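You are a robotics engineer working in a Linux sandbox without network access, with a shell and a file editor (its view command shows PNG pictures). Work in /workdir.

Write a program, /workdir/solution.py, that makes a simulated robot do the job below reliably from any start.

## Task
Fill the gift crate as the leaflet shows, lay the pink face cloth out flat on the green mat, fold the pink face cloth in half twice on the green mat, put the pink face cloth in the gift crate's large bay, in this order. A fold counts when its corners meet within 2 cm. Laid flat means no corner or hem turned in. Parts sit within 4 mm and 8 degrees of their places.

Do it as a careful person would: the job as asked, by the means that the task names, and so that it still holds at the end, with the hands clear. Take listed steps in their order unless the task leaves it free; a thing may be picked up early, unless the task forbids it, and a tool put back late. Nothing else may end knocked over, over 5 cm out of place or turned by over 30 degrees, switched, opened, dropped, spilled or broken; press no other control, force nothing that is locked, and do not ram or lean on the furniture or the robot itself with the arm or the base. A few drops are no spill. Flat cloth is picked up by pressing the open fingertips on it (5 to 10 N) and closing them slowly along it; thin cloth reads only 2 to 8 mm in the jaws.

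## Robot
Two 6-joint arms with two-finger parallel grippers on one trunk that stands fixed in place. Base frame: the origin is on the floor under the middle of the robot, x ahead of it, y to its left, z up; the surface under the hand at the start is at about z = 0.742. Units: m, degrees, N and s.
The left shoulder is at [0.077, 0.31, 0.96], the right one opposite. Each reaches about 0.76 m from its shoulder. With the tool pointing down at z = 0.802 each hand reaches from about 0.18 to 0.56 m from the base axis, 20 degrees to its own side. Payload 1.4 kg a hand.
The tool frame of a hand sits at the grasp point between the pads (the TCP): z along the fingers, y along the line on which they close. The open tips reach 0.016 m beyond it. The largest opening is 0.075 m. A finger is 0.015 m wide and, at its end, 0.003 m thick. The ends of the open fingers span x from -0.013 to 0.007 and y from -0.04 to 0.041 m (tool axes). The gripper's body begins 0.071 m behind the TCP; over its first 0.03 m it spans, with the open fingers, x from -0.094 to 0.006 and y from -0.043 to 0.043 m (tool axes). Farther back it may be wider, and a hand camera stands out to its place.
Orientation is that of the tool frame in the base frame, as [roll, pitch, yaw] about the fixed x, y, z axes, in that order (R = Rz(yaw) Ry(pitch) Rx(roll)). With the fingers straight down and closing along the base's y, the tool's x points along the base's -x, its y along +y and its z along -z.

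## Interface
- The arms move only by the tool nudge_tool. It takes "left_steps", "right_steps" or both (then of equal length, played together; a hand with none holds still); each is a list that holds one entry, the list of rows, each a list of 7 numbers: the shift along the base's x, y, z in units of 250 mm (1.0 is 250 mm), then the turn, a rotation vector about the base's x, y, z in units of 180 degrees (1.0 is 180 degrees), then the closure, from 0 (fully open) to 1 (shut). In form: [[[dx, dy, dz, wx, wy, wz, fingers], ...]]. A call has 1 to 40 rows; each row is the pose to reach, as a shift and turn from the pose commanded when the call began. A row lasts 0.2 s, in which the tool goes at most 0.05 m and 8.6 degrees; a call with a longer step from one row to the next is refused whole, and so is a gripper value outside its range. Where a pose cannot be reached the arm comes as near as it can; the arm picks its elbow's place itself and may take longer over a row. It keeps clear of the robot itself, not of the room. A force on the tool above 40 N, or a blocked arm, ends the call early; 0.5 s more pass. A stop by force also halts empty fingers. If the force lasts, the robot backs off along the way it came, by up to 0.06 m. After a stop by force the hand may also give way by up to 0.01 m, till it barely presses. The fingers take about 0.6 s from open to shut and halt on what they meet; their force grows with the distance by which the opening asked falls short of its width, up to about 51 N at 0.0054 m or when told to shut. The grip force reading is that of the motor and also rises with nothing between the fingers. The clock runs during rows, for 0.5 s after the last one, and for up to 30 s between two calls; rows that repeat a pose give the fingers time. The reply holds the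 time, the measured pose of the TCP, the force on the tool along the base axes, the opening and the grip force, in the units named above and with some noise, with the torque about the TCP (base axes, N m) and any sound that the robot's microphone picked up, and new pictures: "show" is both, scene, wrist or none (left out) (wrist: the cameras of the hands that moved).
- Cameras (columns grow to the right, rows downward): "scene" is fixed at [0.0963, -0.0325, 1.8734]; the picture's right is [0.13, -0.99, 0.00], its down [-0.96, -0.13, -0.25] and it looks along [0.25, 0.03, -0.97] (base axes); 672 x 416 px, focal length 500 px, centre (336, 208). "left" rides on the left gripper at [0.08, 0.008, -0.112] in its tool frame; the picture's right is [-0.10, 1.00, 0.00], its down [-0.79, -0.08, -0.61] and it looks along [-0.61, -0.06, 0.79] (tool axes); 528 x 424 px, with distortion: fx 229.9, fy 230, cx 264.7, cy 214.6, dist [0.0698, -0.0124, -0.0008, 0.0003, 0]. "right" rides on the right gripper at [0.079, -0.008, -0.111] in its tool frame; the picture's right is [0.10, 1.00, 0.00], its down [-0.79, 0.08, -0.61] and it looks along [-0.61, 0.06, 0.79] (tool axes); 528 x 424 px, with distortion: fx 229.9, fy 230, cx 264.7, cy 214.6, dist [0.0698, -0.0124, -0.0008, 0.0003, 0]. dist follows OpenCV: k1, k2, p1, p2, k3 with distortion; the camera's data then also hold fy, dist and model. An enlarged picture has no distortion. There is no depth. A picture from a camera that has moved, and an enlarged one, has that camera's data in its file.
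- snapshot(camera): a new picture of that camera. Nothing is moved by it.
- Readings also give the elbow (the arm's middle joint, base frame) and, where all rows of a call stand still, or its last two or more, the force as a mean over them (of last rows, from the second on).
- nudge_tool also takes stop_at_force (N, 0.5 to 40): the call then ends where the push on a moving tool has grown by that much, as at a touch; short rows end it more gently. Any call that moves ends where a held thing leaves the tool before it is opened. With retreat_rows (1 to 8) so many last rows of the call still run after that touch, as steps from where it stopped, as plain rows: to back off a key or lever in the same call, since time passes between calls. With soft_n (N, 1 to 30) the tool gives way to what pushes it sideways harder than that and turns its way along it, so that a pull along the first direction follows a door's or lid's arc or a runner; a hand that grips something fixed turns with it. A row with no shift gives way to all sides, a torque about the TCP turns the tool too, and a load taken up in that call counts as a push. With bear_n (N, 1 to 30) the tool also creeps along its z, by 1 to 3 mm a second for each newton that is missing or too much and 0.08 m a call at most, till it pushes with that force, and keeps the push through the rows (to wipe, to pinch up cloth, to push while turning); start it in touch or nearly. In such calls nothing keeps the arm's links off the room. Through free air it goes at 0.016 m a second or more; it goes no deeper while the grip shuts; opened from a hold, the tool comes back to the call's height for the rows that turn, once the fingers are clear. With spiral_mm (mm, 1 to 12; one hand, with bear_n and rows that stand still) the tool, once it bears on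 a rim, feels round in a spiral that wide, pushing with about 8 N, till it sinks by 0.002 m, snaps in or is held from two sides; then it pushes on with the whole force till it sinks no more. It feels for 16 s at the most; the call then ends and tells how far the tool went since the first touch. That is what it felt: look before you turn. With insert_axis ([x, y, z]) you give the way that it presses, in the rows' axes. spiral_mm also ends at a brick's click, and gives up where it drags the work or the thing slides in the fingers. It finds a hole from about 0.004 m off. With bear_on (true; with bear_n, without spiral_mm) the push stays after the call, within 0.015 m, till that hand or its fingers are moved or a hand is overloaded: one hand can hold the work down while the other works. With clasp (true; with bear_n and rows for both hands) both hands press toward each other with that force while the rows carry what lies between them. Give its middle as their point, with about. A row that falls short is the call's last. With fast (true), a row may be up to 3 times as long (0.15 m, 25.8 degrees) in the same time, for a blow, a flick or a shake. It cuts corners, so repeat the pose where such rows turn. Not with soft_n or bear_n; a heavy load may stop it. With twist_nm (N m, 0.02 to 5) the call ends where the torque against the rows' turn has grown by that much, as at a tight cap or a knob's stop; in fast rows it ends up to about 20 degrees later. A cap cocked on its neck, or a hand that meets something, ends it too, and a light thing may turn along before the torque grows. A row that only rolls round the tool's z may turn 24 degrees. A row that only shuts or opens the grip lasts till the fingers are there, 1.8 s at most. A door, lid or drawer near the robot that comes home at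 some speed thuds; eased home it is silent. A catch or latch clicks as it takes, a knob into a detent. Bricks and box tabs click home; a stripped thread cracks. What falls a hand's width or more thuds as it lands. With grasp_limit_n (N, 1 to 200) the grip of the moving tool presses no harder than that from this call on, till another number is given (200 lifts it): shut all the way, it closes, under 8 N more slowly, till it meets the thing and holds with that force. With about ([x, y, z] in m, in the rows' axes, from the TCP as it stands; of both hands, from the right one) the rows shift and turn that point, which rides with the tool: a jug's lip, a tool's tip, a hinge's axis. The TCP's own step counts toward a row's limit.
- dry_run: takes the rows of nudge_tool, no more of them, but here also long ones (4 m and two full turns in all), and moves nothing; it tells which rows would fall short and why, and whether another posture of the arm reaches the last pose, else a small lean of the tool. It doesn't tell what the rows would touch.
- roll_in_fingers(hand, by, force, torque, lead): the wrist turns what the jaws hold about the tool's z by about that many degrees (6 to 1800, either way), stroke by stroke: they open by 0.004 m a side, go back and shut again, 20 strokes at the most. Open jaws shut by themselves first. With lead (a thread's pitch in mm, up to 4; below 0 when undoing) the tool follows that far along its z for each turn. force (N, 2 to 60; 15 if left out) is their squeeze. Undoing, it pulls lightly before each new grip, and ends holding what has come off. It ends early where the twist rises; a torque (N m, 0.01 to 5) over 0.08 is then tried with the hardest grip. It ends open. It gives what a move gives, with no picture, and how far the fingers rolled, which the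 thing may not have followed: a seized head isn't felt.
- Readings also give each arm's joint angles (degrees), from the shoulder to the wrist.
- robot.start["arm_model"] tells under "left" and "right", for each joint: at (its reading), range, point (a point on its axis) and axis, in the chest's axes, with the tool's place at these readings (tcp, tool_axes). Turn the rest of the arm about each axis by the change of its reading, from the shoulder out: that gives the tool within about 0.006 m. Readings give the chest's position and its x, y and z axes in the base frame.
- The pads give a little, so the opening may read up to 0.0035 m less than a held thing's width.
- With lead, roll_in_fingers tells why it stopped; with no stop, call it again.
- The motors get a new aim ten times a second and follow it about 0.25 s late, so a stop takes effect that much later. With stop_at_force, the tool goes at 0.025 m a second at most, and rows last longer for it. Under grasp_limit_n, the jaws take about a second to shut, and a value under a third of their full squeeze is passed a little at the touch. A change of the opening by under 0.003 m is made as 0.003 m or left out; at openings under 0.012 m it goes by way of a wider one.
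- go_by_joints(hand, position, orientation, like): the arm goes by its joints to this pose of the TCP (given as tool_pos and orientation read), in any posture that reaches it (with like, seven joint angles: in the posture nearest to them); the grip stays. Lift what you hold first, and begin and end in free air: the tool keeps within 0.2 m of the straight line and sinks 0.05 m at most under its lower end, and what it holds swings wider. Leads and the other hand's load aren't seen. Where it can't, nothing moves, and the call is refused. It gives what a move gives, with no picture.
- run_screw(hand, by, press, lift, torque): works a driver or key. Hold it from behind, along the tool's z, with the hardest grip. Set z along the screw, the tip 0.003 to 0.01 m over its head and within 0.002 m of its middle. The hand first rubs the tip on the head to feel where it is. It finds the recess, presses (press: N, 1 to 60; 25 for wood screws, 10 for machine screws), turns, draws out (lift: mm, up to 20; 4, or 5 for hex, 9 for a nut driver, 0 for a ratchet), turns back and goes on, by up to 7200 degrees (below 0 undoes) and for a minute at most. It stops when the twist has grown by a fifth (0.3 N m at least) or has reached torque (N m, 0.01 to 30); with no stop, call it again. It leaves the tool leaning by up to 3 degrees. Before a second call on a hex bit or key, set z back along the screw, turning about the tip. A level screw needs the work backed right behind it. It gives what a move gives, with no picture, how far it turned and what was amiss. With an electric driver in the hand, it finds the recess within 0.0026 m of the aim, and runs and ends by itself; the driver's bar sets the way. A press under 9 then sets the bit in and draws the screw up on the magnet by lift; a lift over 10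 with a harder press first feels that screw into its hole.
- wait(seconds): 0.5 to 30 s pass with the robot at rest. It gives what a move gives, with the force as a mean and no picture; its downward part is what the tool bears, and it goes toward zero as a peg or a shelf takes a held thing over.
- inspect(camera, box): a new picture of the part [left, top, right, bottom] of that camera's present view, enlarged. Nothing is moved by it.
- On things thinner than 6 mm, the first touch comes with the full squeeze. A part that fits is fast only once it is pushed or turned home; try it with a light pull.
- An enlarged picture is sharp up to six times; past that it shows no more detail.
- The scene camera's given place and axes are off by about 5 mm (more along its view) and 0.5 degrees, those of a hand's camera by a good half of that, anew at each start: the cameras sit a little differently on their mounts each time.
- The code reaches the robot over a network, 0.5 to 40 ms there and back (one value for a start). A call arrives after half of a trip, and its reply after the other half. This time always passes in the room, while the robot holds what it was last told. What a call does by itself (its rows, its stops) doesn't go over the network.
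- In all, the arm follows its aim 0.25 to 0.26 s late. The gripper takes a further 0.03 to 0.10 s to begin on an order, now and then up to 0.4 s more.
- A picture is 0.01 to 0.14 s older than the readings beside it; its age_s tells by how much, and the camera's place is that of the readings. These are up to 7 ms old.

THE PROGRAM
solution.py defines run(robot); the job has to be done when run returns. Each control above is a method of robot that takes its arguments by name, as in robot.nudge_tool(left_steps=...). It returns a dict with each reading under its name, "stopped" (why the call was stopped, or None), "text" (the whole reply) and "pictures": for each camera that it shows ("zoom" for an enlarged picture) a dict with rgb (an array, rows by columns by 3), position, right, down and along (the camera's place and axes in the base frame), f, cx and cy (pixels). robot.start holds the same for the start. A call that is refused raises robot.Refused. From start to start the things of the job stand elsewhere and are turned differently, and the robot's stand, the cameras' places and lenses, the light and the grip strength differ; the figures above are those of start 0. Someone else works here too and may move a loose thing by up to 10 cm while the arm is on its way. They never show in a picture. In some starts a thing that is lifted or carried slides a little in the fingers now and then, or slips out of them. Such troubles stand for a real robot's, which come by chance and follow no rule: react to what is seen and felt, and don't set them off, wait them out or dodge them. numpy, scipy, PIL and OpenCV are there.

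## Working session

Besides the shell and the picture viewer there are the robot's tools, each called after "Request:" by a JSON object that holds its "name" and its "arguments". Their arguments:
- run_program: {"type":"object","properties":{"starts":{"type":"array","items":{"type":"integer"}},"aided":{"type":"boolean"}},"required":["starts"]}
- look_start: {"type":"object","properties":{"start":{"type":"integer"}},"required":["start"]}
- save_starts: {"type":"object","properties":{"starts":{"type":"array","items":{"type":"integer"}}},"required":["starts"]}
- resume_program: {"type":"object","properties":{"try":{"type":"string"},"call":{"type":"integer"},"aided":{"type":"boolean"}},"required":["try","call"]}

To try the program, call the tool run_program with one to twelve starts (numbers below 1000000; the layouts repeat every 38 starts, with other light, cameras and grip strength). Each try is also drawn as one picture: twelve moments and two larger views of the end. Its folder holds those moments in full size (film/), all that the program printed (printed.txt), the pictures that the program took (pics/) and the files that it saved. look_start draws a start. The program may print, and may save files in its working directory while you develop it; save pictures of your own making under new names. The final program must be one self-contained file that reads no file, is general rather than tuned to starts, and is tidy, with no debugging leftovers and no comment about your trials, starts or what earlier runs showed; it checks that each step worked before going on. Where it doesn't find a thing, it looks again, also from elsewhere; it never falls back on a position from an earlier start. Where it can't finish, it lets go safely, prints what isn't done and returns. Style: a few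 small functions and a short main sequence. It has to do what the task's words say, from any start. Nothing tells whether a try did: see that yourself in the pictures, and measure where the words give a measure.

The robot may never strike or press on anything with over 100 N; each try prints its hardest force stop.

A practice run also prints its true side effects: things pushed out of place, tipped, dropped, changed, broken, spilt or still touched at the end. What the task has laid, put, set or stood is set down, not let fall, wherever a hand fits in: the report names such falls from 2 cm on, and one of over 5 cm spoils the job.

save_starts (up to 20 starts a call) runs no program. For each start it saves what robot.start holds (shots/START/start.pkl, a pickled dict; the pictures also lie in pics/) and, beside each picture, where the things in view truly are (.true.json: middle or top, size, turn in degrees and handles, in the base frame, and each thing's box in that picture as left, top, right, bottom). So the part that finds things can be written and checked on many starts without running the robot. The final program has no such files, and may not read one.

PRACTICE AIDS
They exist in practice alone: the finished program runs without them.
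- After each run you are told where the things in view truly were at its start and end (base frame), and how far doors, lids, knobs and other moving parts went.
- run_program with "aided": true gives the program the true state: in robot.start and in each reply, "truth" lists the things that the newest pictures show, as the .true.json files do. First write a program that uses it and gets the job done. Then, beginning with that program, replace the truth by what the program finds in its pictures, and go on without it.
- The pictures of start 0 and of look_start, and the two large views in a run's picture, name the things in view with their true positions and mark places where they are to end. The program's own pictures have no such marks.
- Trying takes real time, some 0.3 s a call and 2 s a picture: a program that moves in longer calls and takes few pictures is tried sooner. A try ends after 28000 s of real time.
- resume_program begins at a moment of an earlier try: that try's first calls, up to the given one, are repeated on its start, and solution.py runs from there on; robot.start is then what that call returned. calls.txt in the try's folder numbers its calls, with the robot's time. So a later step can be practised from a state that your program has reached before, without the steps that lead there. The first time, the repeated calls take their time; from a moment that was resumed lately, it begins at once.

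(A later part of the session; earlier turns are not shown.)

```bash
cd /workdir; cut -c1-200 runs/022_start5/log.txt
```

```text
 30    42 PLAN soap dish left 0.0040 at [295.0, 60.0, 742.0] yaw -20->-35 lean 0 gap 0.075
 34    59 hover True [-1.8, -0.8, 3.3] err [-0.3, 0.6, 3.0] tilt 2 fit 1.0/0.90
 36    61 down [0.6, -1.0, -0.1]
 40    66 held True [-0.7, 0.2, 0.6] [-1.3 -1.2  0. ] err [-0.3, 1.0, 2.1] tilt 1 fit 0.6/0.83
 45    71 stood left 0.0085 fit 0.6/0.83
 47    74 PLAN soap dish right 0.0098 at [305.0, -356.3, 756.5] yaw -36->-90 lean 0 gap 0.075
 51    84 hover True [0.3, -0.0, 3.3] err [-0.2, -0.6, 2.8] tilt 0 fit 1.0/0.82
 54    86 down [0.1, -0.4, -0.8]
 58    94 held True [0.2, -1.6, -0.1] [-1.2  0.3 -0.1] err [-0.6, 1.2, 0.7] tilt 1 fit 0.6/0.81
 58    94  aim [-2.6, -6.0, -45.0] [-1.1  1.  -0. ] crate 119 0.83 z 0.7699
 63    97 held True [0.1, -0.2, -0.5] [-0.5 -0.2  0.1] err [-0.8, 1.1, 1.2] tilt 1 fit 0.6/0.81
 63    97  aim [-1.3, 2.4, -26.7] [ 0.1 -0.5 -1.1] crate 90 0.68 z 0.7703
 68   100 held True [0.0, -0.0, -0.9] [-0.6  0.1 -0.2] err [-1.0, 1.2, 1.3] tilt 2 fit 0.6/0.74
 68   100  aim [-2.2, -0.8, -17.6] [-0.4  0.9  0.5] crate 96 0.86 z 0.7700
 73   104 held True [-0.1, -1.8, -0.3] [ 1.5  0.1 -0. ] err [-0.7, 2.7, 1.9] tilt 2 fit 0.6/0.90
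 73   104  aim [-0.4, -2.2, -13.2] [ 1.2 -0.2  0.1] crate 87 0.85 z 0.7701
 78   107 held True [-0.0, 2.3, 0.3] [-1.6  0.   0.2] err [-0.9, 0.2, 1.9] tilt 1 fit 0.6/0.77
 78   107  aim [0.8, 2.7, -12.1] [-1.5 -0.1 -0.9] crate 87 0.71 z 0.7702
 83   110 held True [-0.5, -1.6, 0.1] [ 1.  -0.1 -0.8] err [-1.5, 2.1, 1.6] tilt 2 fit 0.6/0.88
 83   110  aim [-0.6, -2.0, -12.3] [1.2 0.2 0.3] crate 78 0.76 z 0.7696
 86   113 held True [0.1, -0.4, -0.4] [-0.4  0.1 -0.1] err [-0.4, 2.2, 2.3] tilt 1 fit 0.6/0.88
 86   113  aim [-0.5, -2.1, -6.1] [0.6 0.3 0.3] crate 74 0.75 z 0.7697
 87   114  in? -0.0055 f [ 1.1 -0.3  0.5]
 90   116 held True [0.1, 0.5, -0.2] [-0.5  0.2 -0. ] err [-1.0, 2.1, 2.5] tilt 1 fit 0.6/0.88
 90   116  aim [-0.8, -1.9, -11.7] [0.3 0.5 0.2] crate 80 0.77 z 0.7703
 95   119 held True [0.1, 1.1, 0.4] [-1.5  0.1  0.6] err [-1.0, 1.3, 2.0] tilt 0 fit 0.6/0.82
 95   119  aim [-0.2, 0.2, -14.3] [-1.5  0.1  0.3] crate 90 0.74 z 0.7699
 98   121 held True [-0.3, -0.0, 0.1] [-0.1 -0.  -0.4] err [-0.4, 0.8, 1.4] tilt 0 fit 0.6/0.85
 98   121  aim [0.3, -0.1, -5.0] [-2.1  0.1 -0.2] crate 80 0.79 z 0.7698
 99   122  in? -0.0049 f [ 1.2 -0.2  0.7]
102   124 held True [0.3, -2.2, -0.7] [2.4 0.1 0.1] err [-0.5, 2.7, 2.9] tilt 0 fit 0.6/0.89
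102   124  aim [0.2, 1.0, -11.1] [-0.6  0.7 -0.3] crate 86 0.69 z 0.7711
107   128 held True [-0.1, 2.4, 0.5] [-2.2  0.   0.3] err [-0.4, 0.7, 1.8] tilt 1 fit 0.6/0.79
107   128  aim [1.7, -1.0, -15.2] [-1.2 -0.9  0.8] crate 89 0.86 z 0.7700
112   131 held True [0.3, -1.6, -0.6] [ 0.9 -0.1 -0. ] err [-1.1, 1.7, 2.2] tilt 1 fit 0.6/0.85
112   131  aim [2.2, -2.9, -13.6] [ 0.5 -0.2 -0.2] crate 77 0.77 z 0.7699
117   134 held True [-0.1, 1.6, 1.0] [-0.9 -0.   0.2] err [-1.5, 0.4, 1.8] tilt 2 fit 0.6/0.70
117   134  aim [-1.0, 2.1, -11.4] [-0.3  0.2  0. ] crate 91 0.75 z 0.7697
120   136 held True [-1.0, 2.4, -0.4] [ 0.3  0.3 -1.6] err [-0.2, -1.4, 2.8] tilt 5 fit 0.7/0.64
120   136  aim [-2.1, 3.8, -9.8] [-0.3  0.4 -1.6] crate 93 0.77 z 0.7705
122   138  in? -0.0087 f [-1.   0.   1.4]
125   140 held True [0.8, -2.3, -0.5] [ 2.5 -0.1  1.2] err [-0.7, 0.4, 2.7] tilt 6 fit 0.6/0.71
125   140  aim [-1.5, 2.4, -14.4] [ 1.8  0.4 -0.5] crate 91 0.75 z 0.7707
130   144 held True [0.0, -1.9, 0.2] [ 2.3 -0.2  0.1] err [-1.0, 1.4, 2.9] tilt 3 fit 0.6/0.80
130   144  aim [0.7, 1.3, -13.4] [0.9 0.3 0.1] crate 96 0.83 z 0.7709
135   147 held True [-0.2, -2.1, -0.8] [ 2.7 -0.  -0.1] err [-0.0, 4.3, 3.5] tilt 2 fit 0.6/0.77
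135   147  aim [-1.0, -1.0, -13.6] [2.5 0.2 0.1] crate 85 0.83 z 0.7711
140   150 held True [0.6, -0.5, -0.1] [ 0.7 -0.1  0.5] err [-0.7, 4.6, 3.9] tilt 1 fit 0.6/0.79
140   150  aim [-0.4, -4.4, -12.7] [ 1.8 -0.7  0.1] crate 76 0.85 z 0.7707
143   152 held True [-0.4, 1.0, 0.4] [-1.  -0.  -0.2] err [-0.4, 3.9, 4.0] tilt 1 fit 0.6/0.80
143   152  aim [0.6, -3.6, -7.0] [-0.2 -0.7  0.1] crate 76 0.86 z 0.7706
144   153  in? -0.0067 f [-2.1  0.3  2.6]
149   158 seated? True [0.2, 4.0, 9.1] tilt 1.2 askew 0.2 err [-1.8, 4.5, 7.7] tilt 0 fit 1.0/0.84
149   158 PLAN soap dish right 0.0129 at [304.9, -356.8, 756.1] yaw -90->-90 lean 0 gap 0.075
152   160 hover True [-0.5, -0.5, 0.3] err [-2.3, 4.0, 8.0] tilt 0 fit 1.0/0.77
154   162 down [1.5, -0.6, -0.3]
158   167 held True [0.2, 3.0, 3.1] [-4.1 -0.5  0.4] err [-1.0, 2.3, 4.4] tilt 1 fit 0.6/0.80
158   167  aim [0.1, 0.9, -42.4] [-3.9 -0.4  0.7] crate 117 0.82 z 0.7704
163   170 held True [-0.1, 0.4, 0.3] [ 0.3 -0.5 -0.1] err [-1.1, 1.8, 3.7] tilt 4 fit 0.6/0.79
163   170  aim [-1.7, 1.3, -26.0] [ 0.6 -0.2  0.2] crate 110 0.77 z 0.7709
168   174 held True [0.1, -0.0, 0.6] [ 1.   0.3 -0.2] err [-0.7, 1.3, 3.2] tilt 4 fit 0.6/0.78
168   174  aim [-1.4, 0.8, -16.9] [ 1.1  0.6 -0.1] crate 98 0.71 z 0.7705
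173   177 held True [0.0, -2.1, 0.3] [ 2.3 -0.1  0.4] err [-1.2, 2.2, 3.0] tilt 2 fit 0.6/0.89
173   177  aim [0.1, -2.1, -13.8] [ 2.  -0.1  0.2] crate 91 0.85 z 0.7706
178   180 held True [0.2, -1.3, -0.1] [ 1.  -0.2  0.3] err [-0.9, 3.1, 3.1] tilt 0 fit 0.6/0.87
178   180  aim [1.2, 1.5, -12.0] [-0.6  0.1  0.2] crate 114 0.87 z 0.7715
183   184 held True [0.3, -3.8, -2.1] [ 2.7 -0.6  0.6] err [-1.8, 6.6, 4.7] tilt 1 fit 0.6/0.82
183   184  aim [-1.2, -4.6, -15.6] [ 4.3 -0.8  0.4] crate 86 0.77 z 0.7704
186   186 held True [-0.5, 4.6, 2.6] [-2.9  0.8 -0.3] err [-1.6, 2.5, 2.7] tilt 0 fit 0.6/0.87
186   186  aim [0.7, -2.2, -5.7] [ 0.8 -0.6  0.2] crate 77 0.75 z 0.7705
187   187  in? -0.0055 f [-2.   0.6  0.7]
190   189 held True [-0.2, 0.4, -0.0] [-0.  -0.1 -0.3] err [-0.9, 2.5, 3.4] tilt 0 fit 0.6/0.92
190   189  aim [0.2, 1.8, -10.2] [-0.3 -0.2  0.2] crate 94 0.74 z 0.7716
195   192 held True [0.0, 2.4, 0.7] [-2.2  0.5 -0.4] err [-0.9, 0.5, 2.1] tilt 1 fit 0.6/0.79
195   192  aim [-0.2, -1.5, -14.9] [-1.2  0.1 -0.4] crate 94 0.83 z 0.7705
200   196 held True [-0.4, -2.7, -0.5] [ 2.1 -0.1 -0.2] err [-1.1, 3.1, 2.3] tilt 2 fit 0.6/0.94
200   196  aim [0.2, -1.8, -13.2] [ 2.2 -0.3  0.2] crate 86 0.82 z 0.7705
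205   199 held True [0.6, 2.7, 0.1] [-0.8  0.2  0.2] err [-1.5, 1.5, 2.3] tilt 2 fit 0.6/0.79
205   199  aim [0.4, 3.8, -11.4] [-0.6  0.2  0. ] crate 106 0.83 z 0.7703
208   201 held True [-1.6, 3.1, -1.2] [-1.5  0.1 -1.6] err [0.3, -1.0, 2.7] tilt 6 fit 0.7/0.60
208   201  aim [-1.2, 4.5, -9.8] [-2.1  0.3 -1.8] crate 97 0.80 z 0.7702
209   202  in? -0.0098 f [ 0.1 -1.   3. ]
212   204 held True [0.9, -3.5, -0.9] [2.5 0.2 1.3] err [-0.0, 1.1, 4.4] tilt 6 fit 0.6/0.68
212   204  aim [-0.0, 2.0, -16.8] [ 0.3  0.6 -0.5] crate 95 0.77 z 0.7710
216   207 held True [0.6, 0.3, 0.5] [ 0.2 -0.2  0.4] err [-1.3, 1.3, 3.2] tilt 6 fit 0.6/0.73
216   207  aim [0.3, 0.8, -14.0] [ 0.4 -0.1  0.1] crate 90 0.77 z 0.7705
221   210 held True [-0.3, -1.4, 0.4] [ 2.1 -0.4  0.2] err [-0.6, 1.7, 3.8] tilt 5 fit 0.6/0.83
221   210  aim [0.7, 2.1, -12.4] [ 1.5 -0.5  0.3] crate 83 0.69 z 0.7711
226   213 held True [0.3, -2.4, -0.5] [ 3.  -0.6  0. ] err [-0.8, 3.6, 4.2] tilt 4 fit 0.6/0.91
226   213  aim [-0.1, -3.8, -12.1] [ 3.6 -0.5  0.3] crate 83 0.85 z 0.7705
229   216 held True [0.3, 0.4, 0.4] [-1.6 -0.4  0.2] err [-1.0, 2.8, 3.3] tilt 1 fit 0.6/0.90
229   216  aim [-0.0, -3.1, -7.2] [ 1.1 -1.   0.2] crate 78 0.85 z 0.7707
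231   218  in? -0.0055 f [ 1.3 -1.1  3.4]
234   220 held True [-0.6, 1.4, 0.5] [-1.8  0.2 -0.3] err [-0.8, 2.4, 2.9] tilt 0 fit 0.6/0.91
234   220  aim [-0.1, 1.6, -11.7] [-0.9 -0.8 -0.3] crate 80 0.67 z 0.7709
239   223 held True [0.2, -0.2, -0.1] [ 0.6  0.6 -0.3] err [-0.8, 2.3, 2.5] tilt 1 fit 0.6/0.94
239   223  aim [1.5, -4.9, -14.5] [ 0.8  0.2 -0.1] crate 90 0.84 z 0.7705
244   226 held True [0.1, 1.6, 0.2] [-1.9 -0.1 -0. ] err [-1.3, 1.0, 2.1] tilt 1 fit 0.6/0.76
244   226  aim [-1.7, 4.6, -11.0] [-1.9  0.7 -1.1] crate 95 0.74 z 0.7718
249   230 held True [0.1, 0.8, 0.1] [-0.5  0.1 -0. ] err [-1.5, 0.7, 2.5] tilt 2 fit 0.6/0.79
249   230  aim [0.0, 1.8, -11.2] [-0.4  0.3 -0. ] crate 88 0.73 z 0.7728
252   232 held True [-0.2, -1.6, -0.3] [1.5 0.  0. ] err [-1.4, 2.1, 3.2] tilt 2 fit 0.6/0.84
252   232  aim [-0.2, 1.9, -11.5] [ 1.1 -0.7 -0.2] crate 72 0.61 z 0.7716
254   234  in? -0.0045 f [ 2.5 -2.3  3.3]
258   238 seated? True [-0.4, 3.3, 7.2] tilt 1.0 askew 0.6 err [-0.7, 3.2, 5.7] tilt 0 fit 1.0/0.85
258   238 PLAN soap dish right 0.0128 at [304.6, -354.0, 756.1] yaw -91->-91 lean 0 gap 0.075
261   240 hover True [-0.0, -0.0, -0.1] err [-0.7, 3.2, 5.6] tilt 0 fit 1.0/0.87
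265   244 down [-0.6, 0.3, 2.4]
269   249 held True [-0.3, 2.3, 2.1] [-2.7 -0.6  0.8] err [-0.4, 0.8, 2.5] tilt 1 fit 0.6/0.83
269   249  aim [0.1, -0.9, -42.8] [-3.2 -0.6  0.7] crate 118 0.81 z 0.7701
274   252 held True [0.6, -0.1, 0.4] [ 0.6  0.2 -0.5] err [-1.1, 1.7, 2.3] tilt 4 fit 0.6/0.79
274   252  aim [-2.3, 2.4, -25.2] [ 1.2  0.7 -0.4] crate 112 0.78 z 0.7702
279   255 held True [-0.5, 0.1, 0.0] [-0.2  0.1 -0.1] err [-0.8, 1.4, 2.5] tilt 2 fit 0.6/0.83
279   255  aim [-0.5, -0.8, -17.8] [-0.3  0.1  0. ] crate 98 0.82 z 0.7699
284   259 held True [0.2, 0.3, 0.2] [ 0.1  0.2 -0.1] err [-1.6, 0.4, 2.2] tilt 2 fit 0.6/0.78
284   259  aim [-1.0, 0.1, -13.3] [-0.2  0.5 -0. ] crate 101 0.89 z 0.7703
289   262 held True [0.3, 0.3, 0.5] [-0.   0.3 -0. ] err [-1.4, 0.5, 1.5] tilt 3 fit 0.6/0.73
289   262  aim [-0.3, 1.6, -12.8] [0.2 0.3 0.3] crate 98 0.78 z 0.7701
292   264 held True [0.1, -0.1, -0.0] [0.2 0.  0.1] err [-0.9, 1.1, 2.1] tilt 3 fit 0.6/0.74
292   264  aim [0.5, 0.8, -12.1] [ 0.2 -0.2  0.2] crate 95 0.85 z 0.7703
295   266 held True [-0.3, -2.3, -0.5] [ 0.3 -0.2  0.4] err [-1.1, 2.8, 2.5] tilt 1 fit 0.6/0.96
295   266  aim [0.8, -1.9, -5.4] [ 0.3 -0.7  0.6] crate 88 0.82 z 0.7706
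296   267  in? -0.0045 f [ 0.4 -0.2  1.9]
300   271 seated? True [-0.6, 2.6, 6.5] tilt 0.1 askew 0.4 err [-0.8, 3.4, 5.0] tilt 0 fit 1.0/0.86
300   271 PLAN soap dish right 0.0125 at [304.7, -354.3, 756.0] yaw -91->-91 lean 0 gap 0.075
303   273 hover True [0.1, 0.6, 0.6] err [-0.7, 4.0, 5.6] tilt 0 fit 1.0/0.87
307   277 down [-0.6, -0.2, 2.5]
311   282 held True [-0.3, 3.6, 2.3] [-2.6 -0.5  0.6] err [-0.6, 2.0, 3.4] tilt 0 fit 0.6/0.76
311   282  aim [-0.0, 1.4, -42.4] [-2.7 -0.1  0.9] crate 118 0.81 z 0.7703
316   285 held True [0.3, 0.0, 0.6] [ 1.   0.2 -0.4] err [-0.6, 1.5, 2.3] tilt 4 fit 0.6/0.84
316   285  aim [-2.0, 1.9, -24.7] [ 1.6  0.6 -0.1] crate 112 0.78 z 0.7707
321   288 held True [0.3, -0.1, 0.2] [-0.1  0.2 -0.1] err [-1.4, 0.6, 2.2] tilt 2 fit 0.6/0.80
321   288  aim [-0.2, -1.0, -16.8] [-0.2  0.1 -0.2] crate 98 0.86 z 0.7708
326   291 held True [-0.3, 0.2, -0.2] [-0.2 -0.1  0. ] err [-0.4, 1.2, 2.5] tilt 2 fit 0.6/0.84
326   291  aim [-0.2, -0.6, -14.4] [-0.5  0.1 -0.3] crate 96 0.86 z 0.7704
329   294 held True [0.6, -3.2, -1.5] [0.5 0.1 0.4] err [-1.3, 3.7, 3.6] tilt 0 fit 0.6/0.94
329   294  aim [-0.3, -2.7, -7.5] [-0.   0.2  0.3] crate 89 0.82 z 0.7705
331   296  in? -0.0062 f [-2.   0.   1.3]
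334   298 held True [-0.6, 1.0, 1.0] [ 0.2 -0.7 -0.3] err [-0.9, 2.7, 3.7] tilt 0 fit 0.6/0.94
334   298  aim [-0.5, -1.7, -11.5] [ 0.2 -0.3  0.2] crate 86 0.77 z 0.7706
339   301 held True [0.2, 2.5, 0.8] [-1.8  1.  -0.1] err [-1.0, 1.5, 2.2] tilt 1 fit 0.6/0.83
339   301  aim [0.4, 2.3, -14.2] [-1.5  1.  -0.1] crate 103 0.80 z 0.7704
344   304 held True [-0.4, -2.7, -0.4] [ 2.1 -0.1  0.2] err [-0.5, 2.8, 2.7] tilt 2 fit 0.6/0.90
344   304  aim [1.0, -1.6, -12.5] [ 2.  -0.4  0.4] crate 89 0.85 z 0.7706
349   308 held True [0.3, 2.6, 0.4] [-1.5  0.4 -0.2] err [-0.1, 1.1, 1.8] tilt 1 fit 0.6/0.75
349   308  aim [0.7, 2.8, -12.0] [-1.2  0.2 -0.2] crate 105 0.81 z 0.7702
352   310 held True [-0.5, 2.9, -0.8] [ 0.8  0.3 -0.9] err [-0.7, -1.3, 2.9] tilt 6 fit 0.6/0.63
352   310  aim [0.0, 4.0, -9.0] [-0.8  0.6 -1.2] crate 94 0.78 z 0.7703
353   311  in? -0.0090 f [-0.3 -0.2  3.4]
356   313 held True [0.4, -3.3, -0.3] [ 2.3 -0.5  1. ] err [-1.2, 1.3, 3.1] tilt 6 fit 0.6/0.74
356   313  aim [0.5, 1.9, -15.9] [ 1.4  0.2 -0.2] crate 90 0.71 z 0.7707
360   316 held True [0.2, -2.9, -0.1] [ 3.5 -0.8  0.5] err [-1.6, 2.2, 3.6] tilt 4 fit 0.6/0.87
360   316  aim [0.1, -1.9, -14.5] [ 3.5 -0.9  0.5] crate 85 0.83 z 0.7705
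365   319 held True [-0.1, -0.5, -0.4] [ 1.  -0.1  0.2] err [-1.2, 2.9, 3.5] tilt 1 fit 0.6/0.84
365   319  aim [-0.3, 1.5, -13.1] [-0.  -0.  -0.7] crate 79 0.69 z 0.7712
370   322 held True [0.0, -1.5, -0.7] [ 0.5 -0.3 -0.1] err [-1.1, 4.4, 5.4] tilt 1 fit 0.6/0.84
370   322  aim [0.8, -4.2, -12.1] [ 1.2 -0.5  0.3] crate 82 0.85 z 0.7709
373   324 held True [-0.2, -0.3, -0.5] [ 0.  -0.  -0.3] err [-1.1, 5.1, 4.9] tilt 1 fit 0.6/0.80
373   324  aim [0.8, -3.6, -8.0] [ 0.7 -0.5  0.3] crate 77 0.84 z 0.7705
374   326  in? -0.0077 f [-1.5  1.4 -0.8]
377   327 held True [-0.0, -2.2, -1.6] [ 1.7 -0.5 -0.1] err [-0.6, 6.7, 6.4] tilt 1 fit 0.6/0.85
377   327  aim [-0.7, -4.8, -15.1] [ 2.3 -0.7  0.2] crate 82 0.87 z 0.7709
382   331 held True [-1.0, -0.8, -0.9] [ 0.6 -0.1  0.3] err [-0.3, 6.4, 7.2] tilt 3 fit 0.6/0.72
382   331  aim [-0.3, -5.0, -15.1] [-0.1 -0.4  0.1] crate 80 0.85 z 0.7707
387   334 held True [-0.1, 0.4, -0.3] [-0.6 -0.1 -0.7] err [0.0, 6.6, 7.7] tilt 3 fit 0.6/0.73
387   334  aim [-0.4, -4.8, -12.4] [-0.5  0.1 -0.1] crate 86 0.90 z 0.7708
392   337 held True [0.5, 0.5, 0.1] [-0.9  0.1 -0.1] err [-1.1, 6.2, 7.9] tilt 3 fit 0.6/0.75
392   337  aim [-0.5, -4.8, -12.7] [-1.3  0.4 -0.1] crate 87 0.91 z 0.7705
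395   340 held True [-0.0, 0.6, -0.6] [1.1 0.1 0.1] err [-0.3, 6.5, 8.4] tilt 1 fit 0.6/0.75
395   340  aim [-0.1, -4.7, -12.5] [0.1 0.3 0.2] crate 86 0.90 z 0.7715
397   342  in? -0.0104 f [ 2.9 -3.4  1. ]
402   346 seated? True [-0.3, 4.4, 11.5] tilt 0.6 askew 0.3 err [-0.8, 5.8, 11.0] tilt 0 fit 1.0/0.65
402   346 PLAN soap dish right 0.0157 at [304.5, -365.8, 757.0] yaw -89->-89 lean 0 gap 0.075
405   349 hover True [0.1, -0.7, -2.0] err [-0.7, 5.0, 9.0] tilt 0 fit 1.0/0.80
409   352 down [-2.2, 0.5, 0.6]
413   357 held True [0.3, 4.9, 2.5] [-4.7  0.   0. ] err [-0.9, 2.7, 5.8] tilt 0 fit 0.6/0.73
413   357  aim [0.6, 3.5, -41.4] [-4.8  0.5 -0.6] crate 110 0.76 z 0.7721
418   360 held True [-1.2, -0.4, 0.1] [-0.1 -0.2 -0.3] err [-0.0, 2.9, 5.5] tilt 6 fit 0.6/0.81
418   360  aim [-3.1, -0.8, -27.3] [ 0.6 -0.2  0.6] crate 101 0.74 z 0.7712
423   363 held True [0.9, 0.3, 0.4] [0.3 0.1 0.3] err [-0.4, 1.7, 4.7] tilt 5 fit 0.6/0.76
423   363  aim [0.7, -0.1, -16.9] [ 0.1  0.  -0. ] crate 90 0.69 z 0.7711
428   367 held True [-0.1, -5.5, -1.1] [ 4.6 -0.3  0.3] err [-0.8, 6.1, 5.7] tilt 5 fit 0.6/0.72
428   367  aim [-0.1, -3.7, -14.4] [4.2 0.  0.1] crate 82 0.78 z 0.7705
433   370 held True [-1.4, -2.0, 1.2] [-1.3 -0.9  0.7] err [-0.2, 9.0, 5.2] tilt 4 fit 0.6/0.76
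433   370  aim [-0.3, -4.7, -12.1] [-1.9 -1.   0.3] crate 86 0.76 z 0.7705
438   373 held True [0.5, -0.6, 2.4] [-3.2 -0.6  0.1] err [-1.2, 11.2, 2.7] tilt 6 fit 0.7/0.73
438   373  aim [0.1, -4.4, -9.1] [-3.7 -0.5  0.1] crate 91 0.76 z 0.7710
441   376 held True [-0.1, -0.0, -0.2] [-0.3 -0.1  0.1] err [-1.0, 11.4, 2.9] tilt 6 fit 0.7/0.73
441   376  aim [0.1, -4.5, -9.3] [-4.1 -0.6  0.3] crate 88 0.74 z 0.7708
442   377  in? -0.0088 f [ 3.2 -0.4  1.6]
445   378 held True [0.1, -2.9, -1.1] [ 1.9 -0.6  0.1] err [-1.0, 13.0, 4.0] tilt 6 fit 0.7/0.62
445   378  aim [0.4, -5.7, -16.0] [-2.  -1.1  0.3] crate 86 0.69 z 0.7712
450   382 held True [0.8, -8.5, -2.9] [ 4.4 -0.6  0.2] err [-1.4, 20.6, 5.3] tilt 9 fit 0.7/0.61
450   382  aim [-0.2, -4.8, -17.1] [ 4.9 -0.3  0.3] crate 92 0.70 z 0.7705
455   385 held True [-0.7, -0.8, 3.0] [-1.  -0.4  0.9] err [-0.8, 22.1, 3.4] tilt 7 fit 0.7/0.71
455   385  aim [0.4, -1.4, -11.1] [-1.4 -0.8  0.4] crate 100 0.75 z 0.7706
460   388 held True [0.4, -1.2, 3.7] [-2.1 -0.4  0.4] err [-1.5, 23.8, -0.3] tilt 8 fit 0.8/0.71
460   388  aim [0.8, -4.5, -8.1] [-2.7 -0.3  0.4] crate 95 0.71 z 0.7709
463   391 held True [-0.1, 0.5, 0.3] [-0.1 -0.5  0. ] err [-1.5, 23.9, -0.2] tilt 8 fit 0.8/0.71
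463   391  aim [1.0, -4.6, -8.2] [-3.2 -1.   0.4] crate 97 0.73 z 0.7709
464   392  in? -0.0081 f [0.6 0.3 3.8]
467   394 held True [-0.8, -2.1, -1.7] [ 1.5  0.2 -0. ] err [-0.5, 25.9, 1.6] tilt 8 fit 0.7/0.66
467   394  aim [0.6, -5.2, -15.9] [-1.2 -0.9  0.4] crate 96 0.68 z 0.7712
472   397 held True [1.1, -3.0, -2.2] [2.  0.1 0.5] err [-2.4, 27.8, 2.2] tilt 9 fit 0.8/0.74
472   397  aim [0.5, -1.7, -15.5] [1.9 0.5 0.1] crate 96 0.63 z 0.7710
477   400 held True [0.8, -2.1, -2.0] [1.4 0.1 0.2] err [-2.9, 29.6, 5.0] tilt 7 fit 0.8/0.72
477   400  aim [0.3, -1.4, -14.2] [ 1.3 -0.  -0.1] crate 109 0.75 z 0.7710
482   404 held True [-0.7, 1.7, 0.9] [ 0.2 -0.2  0.1] err [-1.9, 28.3, 3.7] tilt 9 fit 0.7/0.74
482   404  aim [0.4, -1.4, -13.1] [-0.8 -0.3 -0.1] crate 109 0.78 z 0.7698
485   406 held True [0.0, 0.0, 0.3] [ 0.4  0.1 -0. ] err [-1.3, 27.4, 4.4] tilt 9 fit 0.8/0.71
485   406  aim [0.4, -1.3, -12.9] [-0.8 -0.2 -0. ] crate 106 0.77 z 0.7710
486   407  in? -0.0131 f [ 1.3 -2.3  1.5]
489   409 held True [-0.2, -0.7, -0.4] [ 0.7 -0.7  0.2] err [-1.7, 27.7, 4.1] tilt 9 fit 0.8/0.72
489   409  aim [0.7, -1.6, -18.8] [ 0.  -0.8  0. ] crate 115 0.78 z 0.7717
494   412 held True [0.2, -1.8, -2.2] [1.  0.7 0.1] err [-2.1, 29.4, 6.3] tilt 10 fit 0.8/0.72
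494   412  aim [0.6, -1.4, -15.4] [ 1.3  0.6 -0.1] crate 116 0.80 z 0.7712
499   416 held True [0.0, 0.2, 0.3] [ 0.2 -0.3 -0. ] err [-3.1, 29.3, 5.3] tilt 8 fit 0.8/0.70
499   416  aim [0.4, -1.3, -15.3] [-0.6 -0.4 -0.2] crate 111 0.78 z 0.7703
504   419 held True [-0.2, -2.0, -2.9] [ 0.6  0.6 -0.5] err [-3.0, 32.4, 7.4] tilt 9 fit 0.8/0.69
504   419  aim [0.1, -4.9, -17.3] [-0.5  0.6 -0.1] crate 102 0.78 z 0.7688
507   421 held True [0.1, 0.5, -0.7] [ 0.3 -0.5 -0.5] err [-2.2, 31.4, 7.9] tilt 8 fit 0.7/0.70
507   421  aim [0.1, -5.0, -16.1] [-1.2 -0.  -0.2] crate 94 0.73 z 0.7699
508   422  in? -0.0166 f [ 0.4 -1.   4. ]
513   427 seated? True [-1.1, 5.1, 12.7] tilt 0.8 askew 0.1 err [-2.4, 28.1, 6.0] tilt 8 fit 1.0/0.72
```

```bash
cd /workdir && ls && wc -l src/*.py dev/*.py
```

```text
__pycache__
dev
mk.sh
pics
runs
shots
solution.py
src
start0
tmp
   95 src/a_geometry.py
  219 src/b_view.py
  169 src/c_arm.py
  328 src/d_rig.py
  176 src/e_things.py
   80 src/f_bench.py
  315 src/g_parts.py
   60 dev/base.py
   45 dev/cl.py
   54 dev/dbg.py
   19 dev/e1.py
    3 dev/e10.py
   16 dev/e11.py
   12 dev/e12.py
   29 dev/e13.py
   20 dev/e2.py
   13 dev/e3.py
   12 dev/e4.py
   10 dev/e5.py
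   15 dev/e6.py
   21 dev/e7.py
   17 dev/e8.py
   17 dev/e9.py
   37 dev/kin.py
    5 dev/p1.py
 1787 total
```

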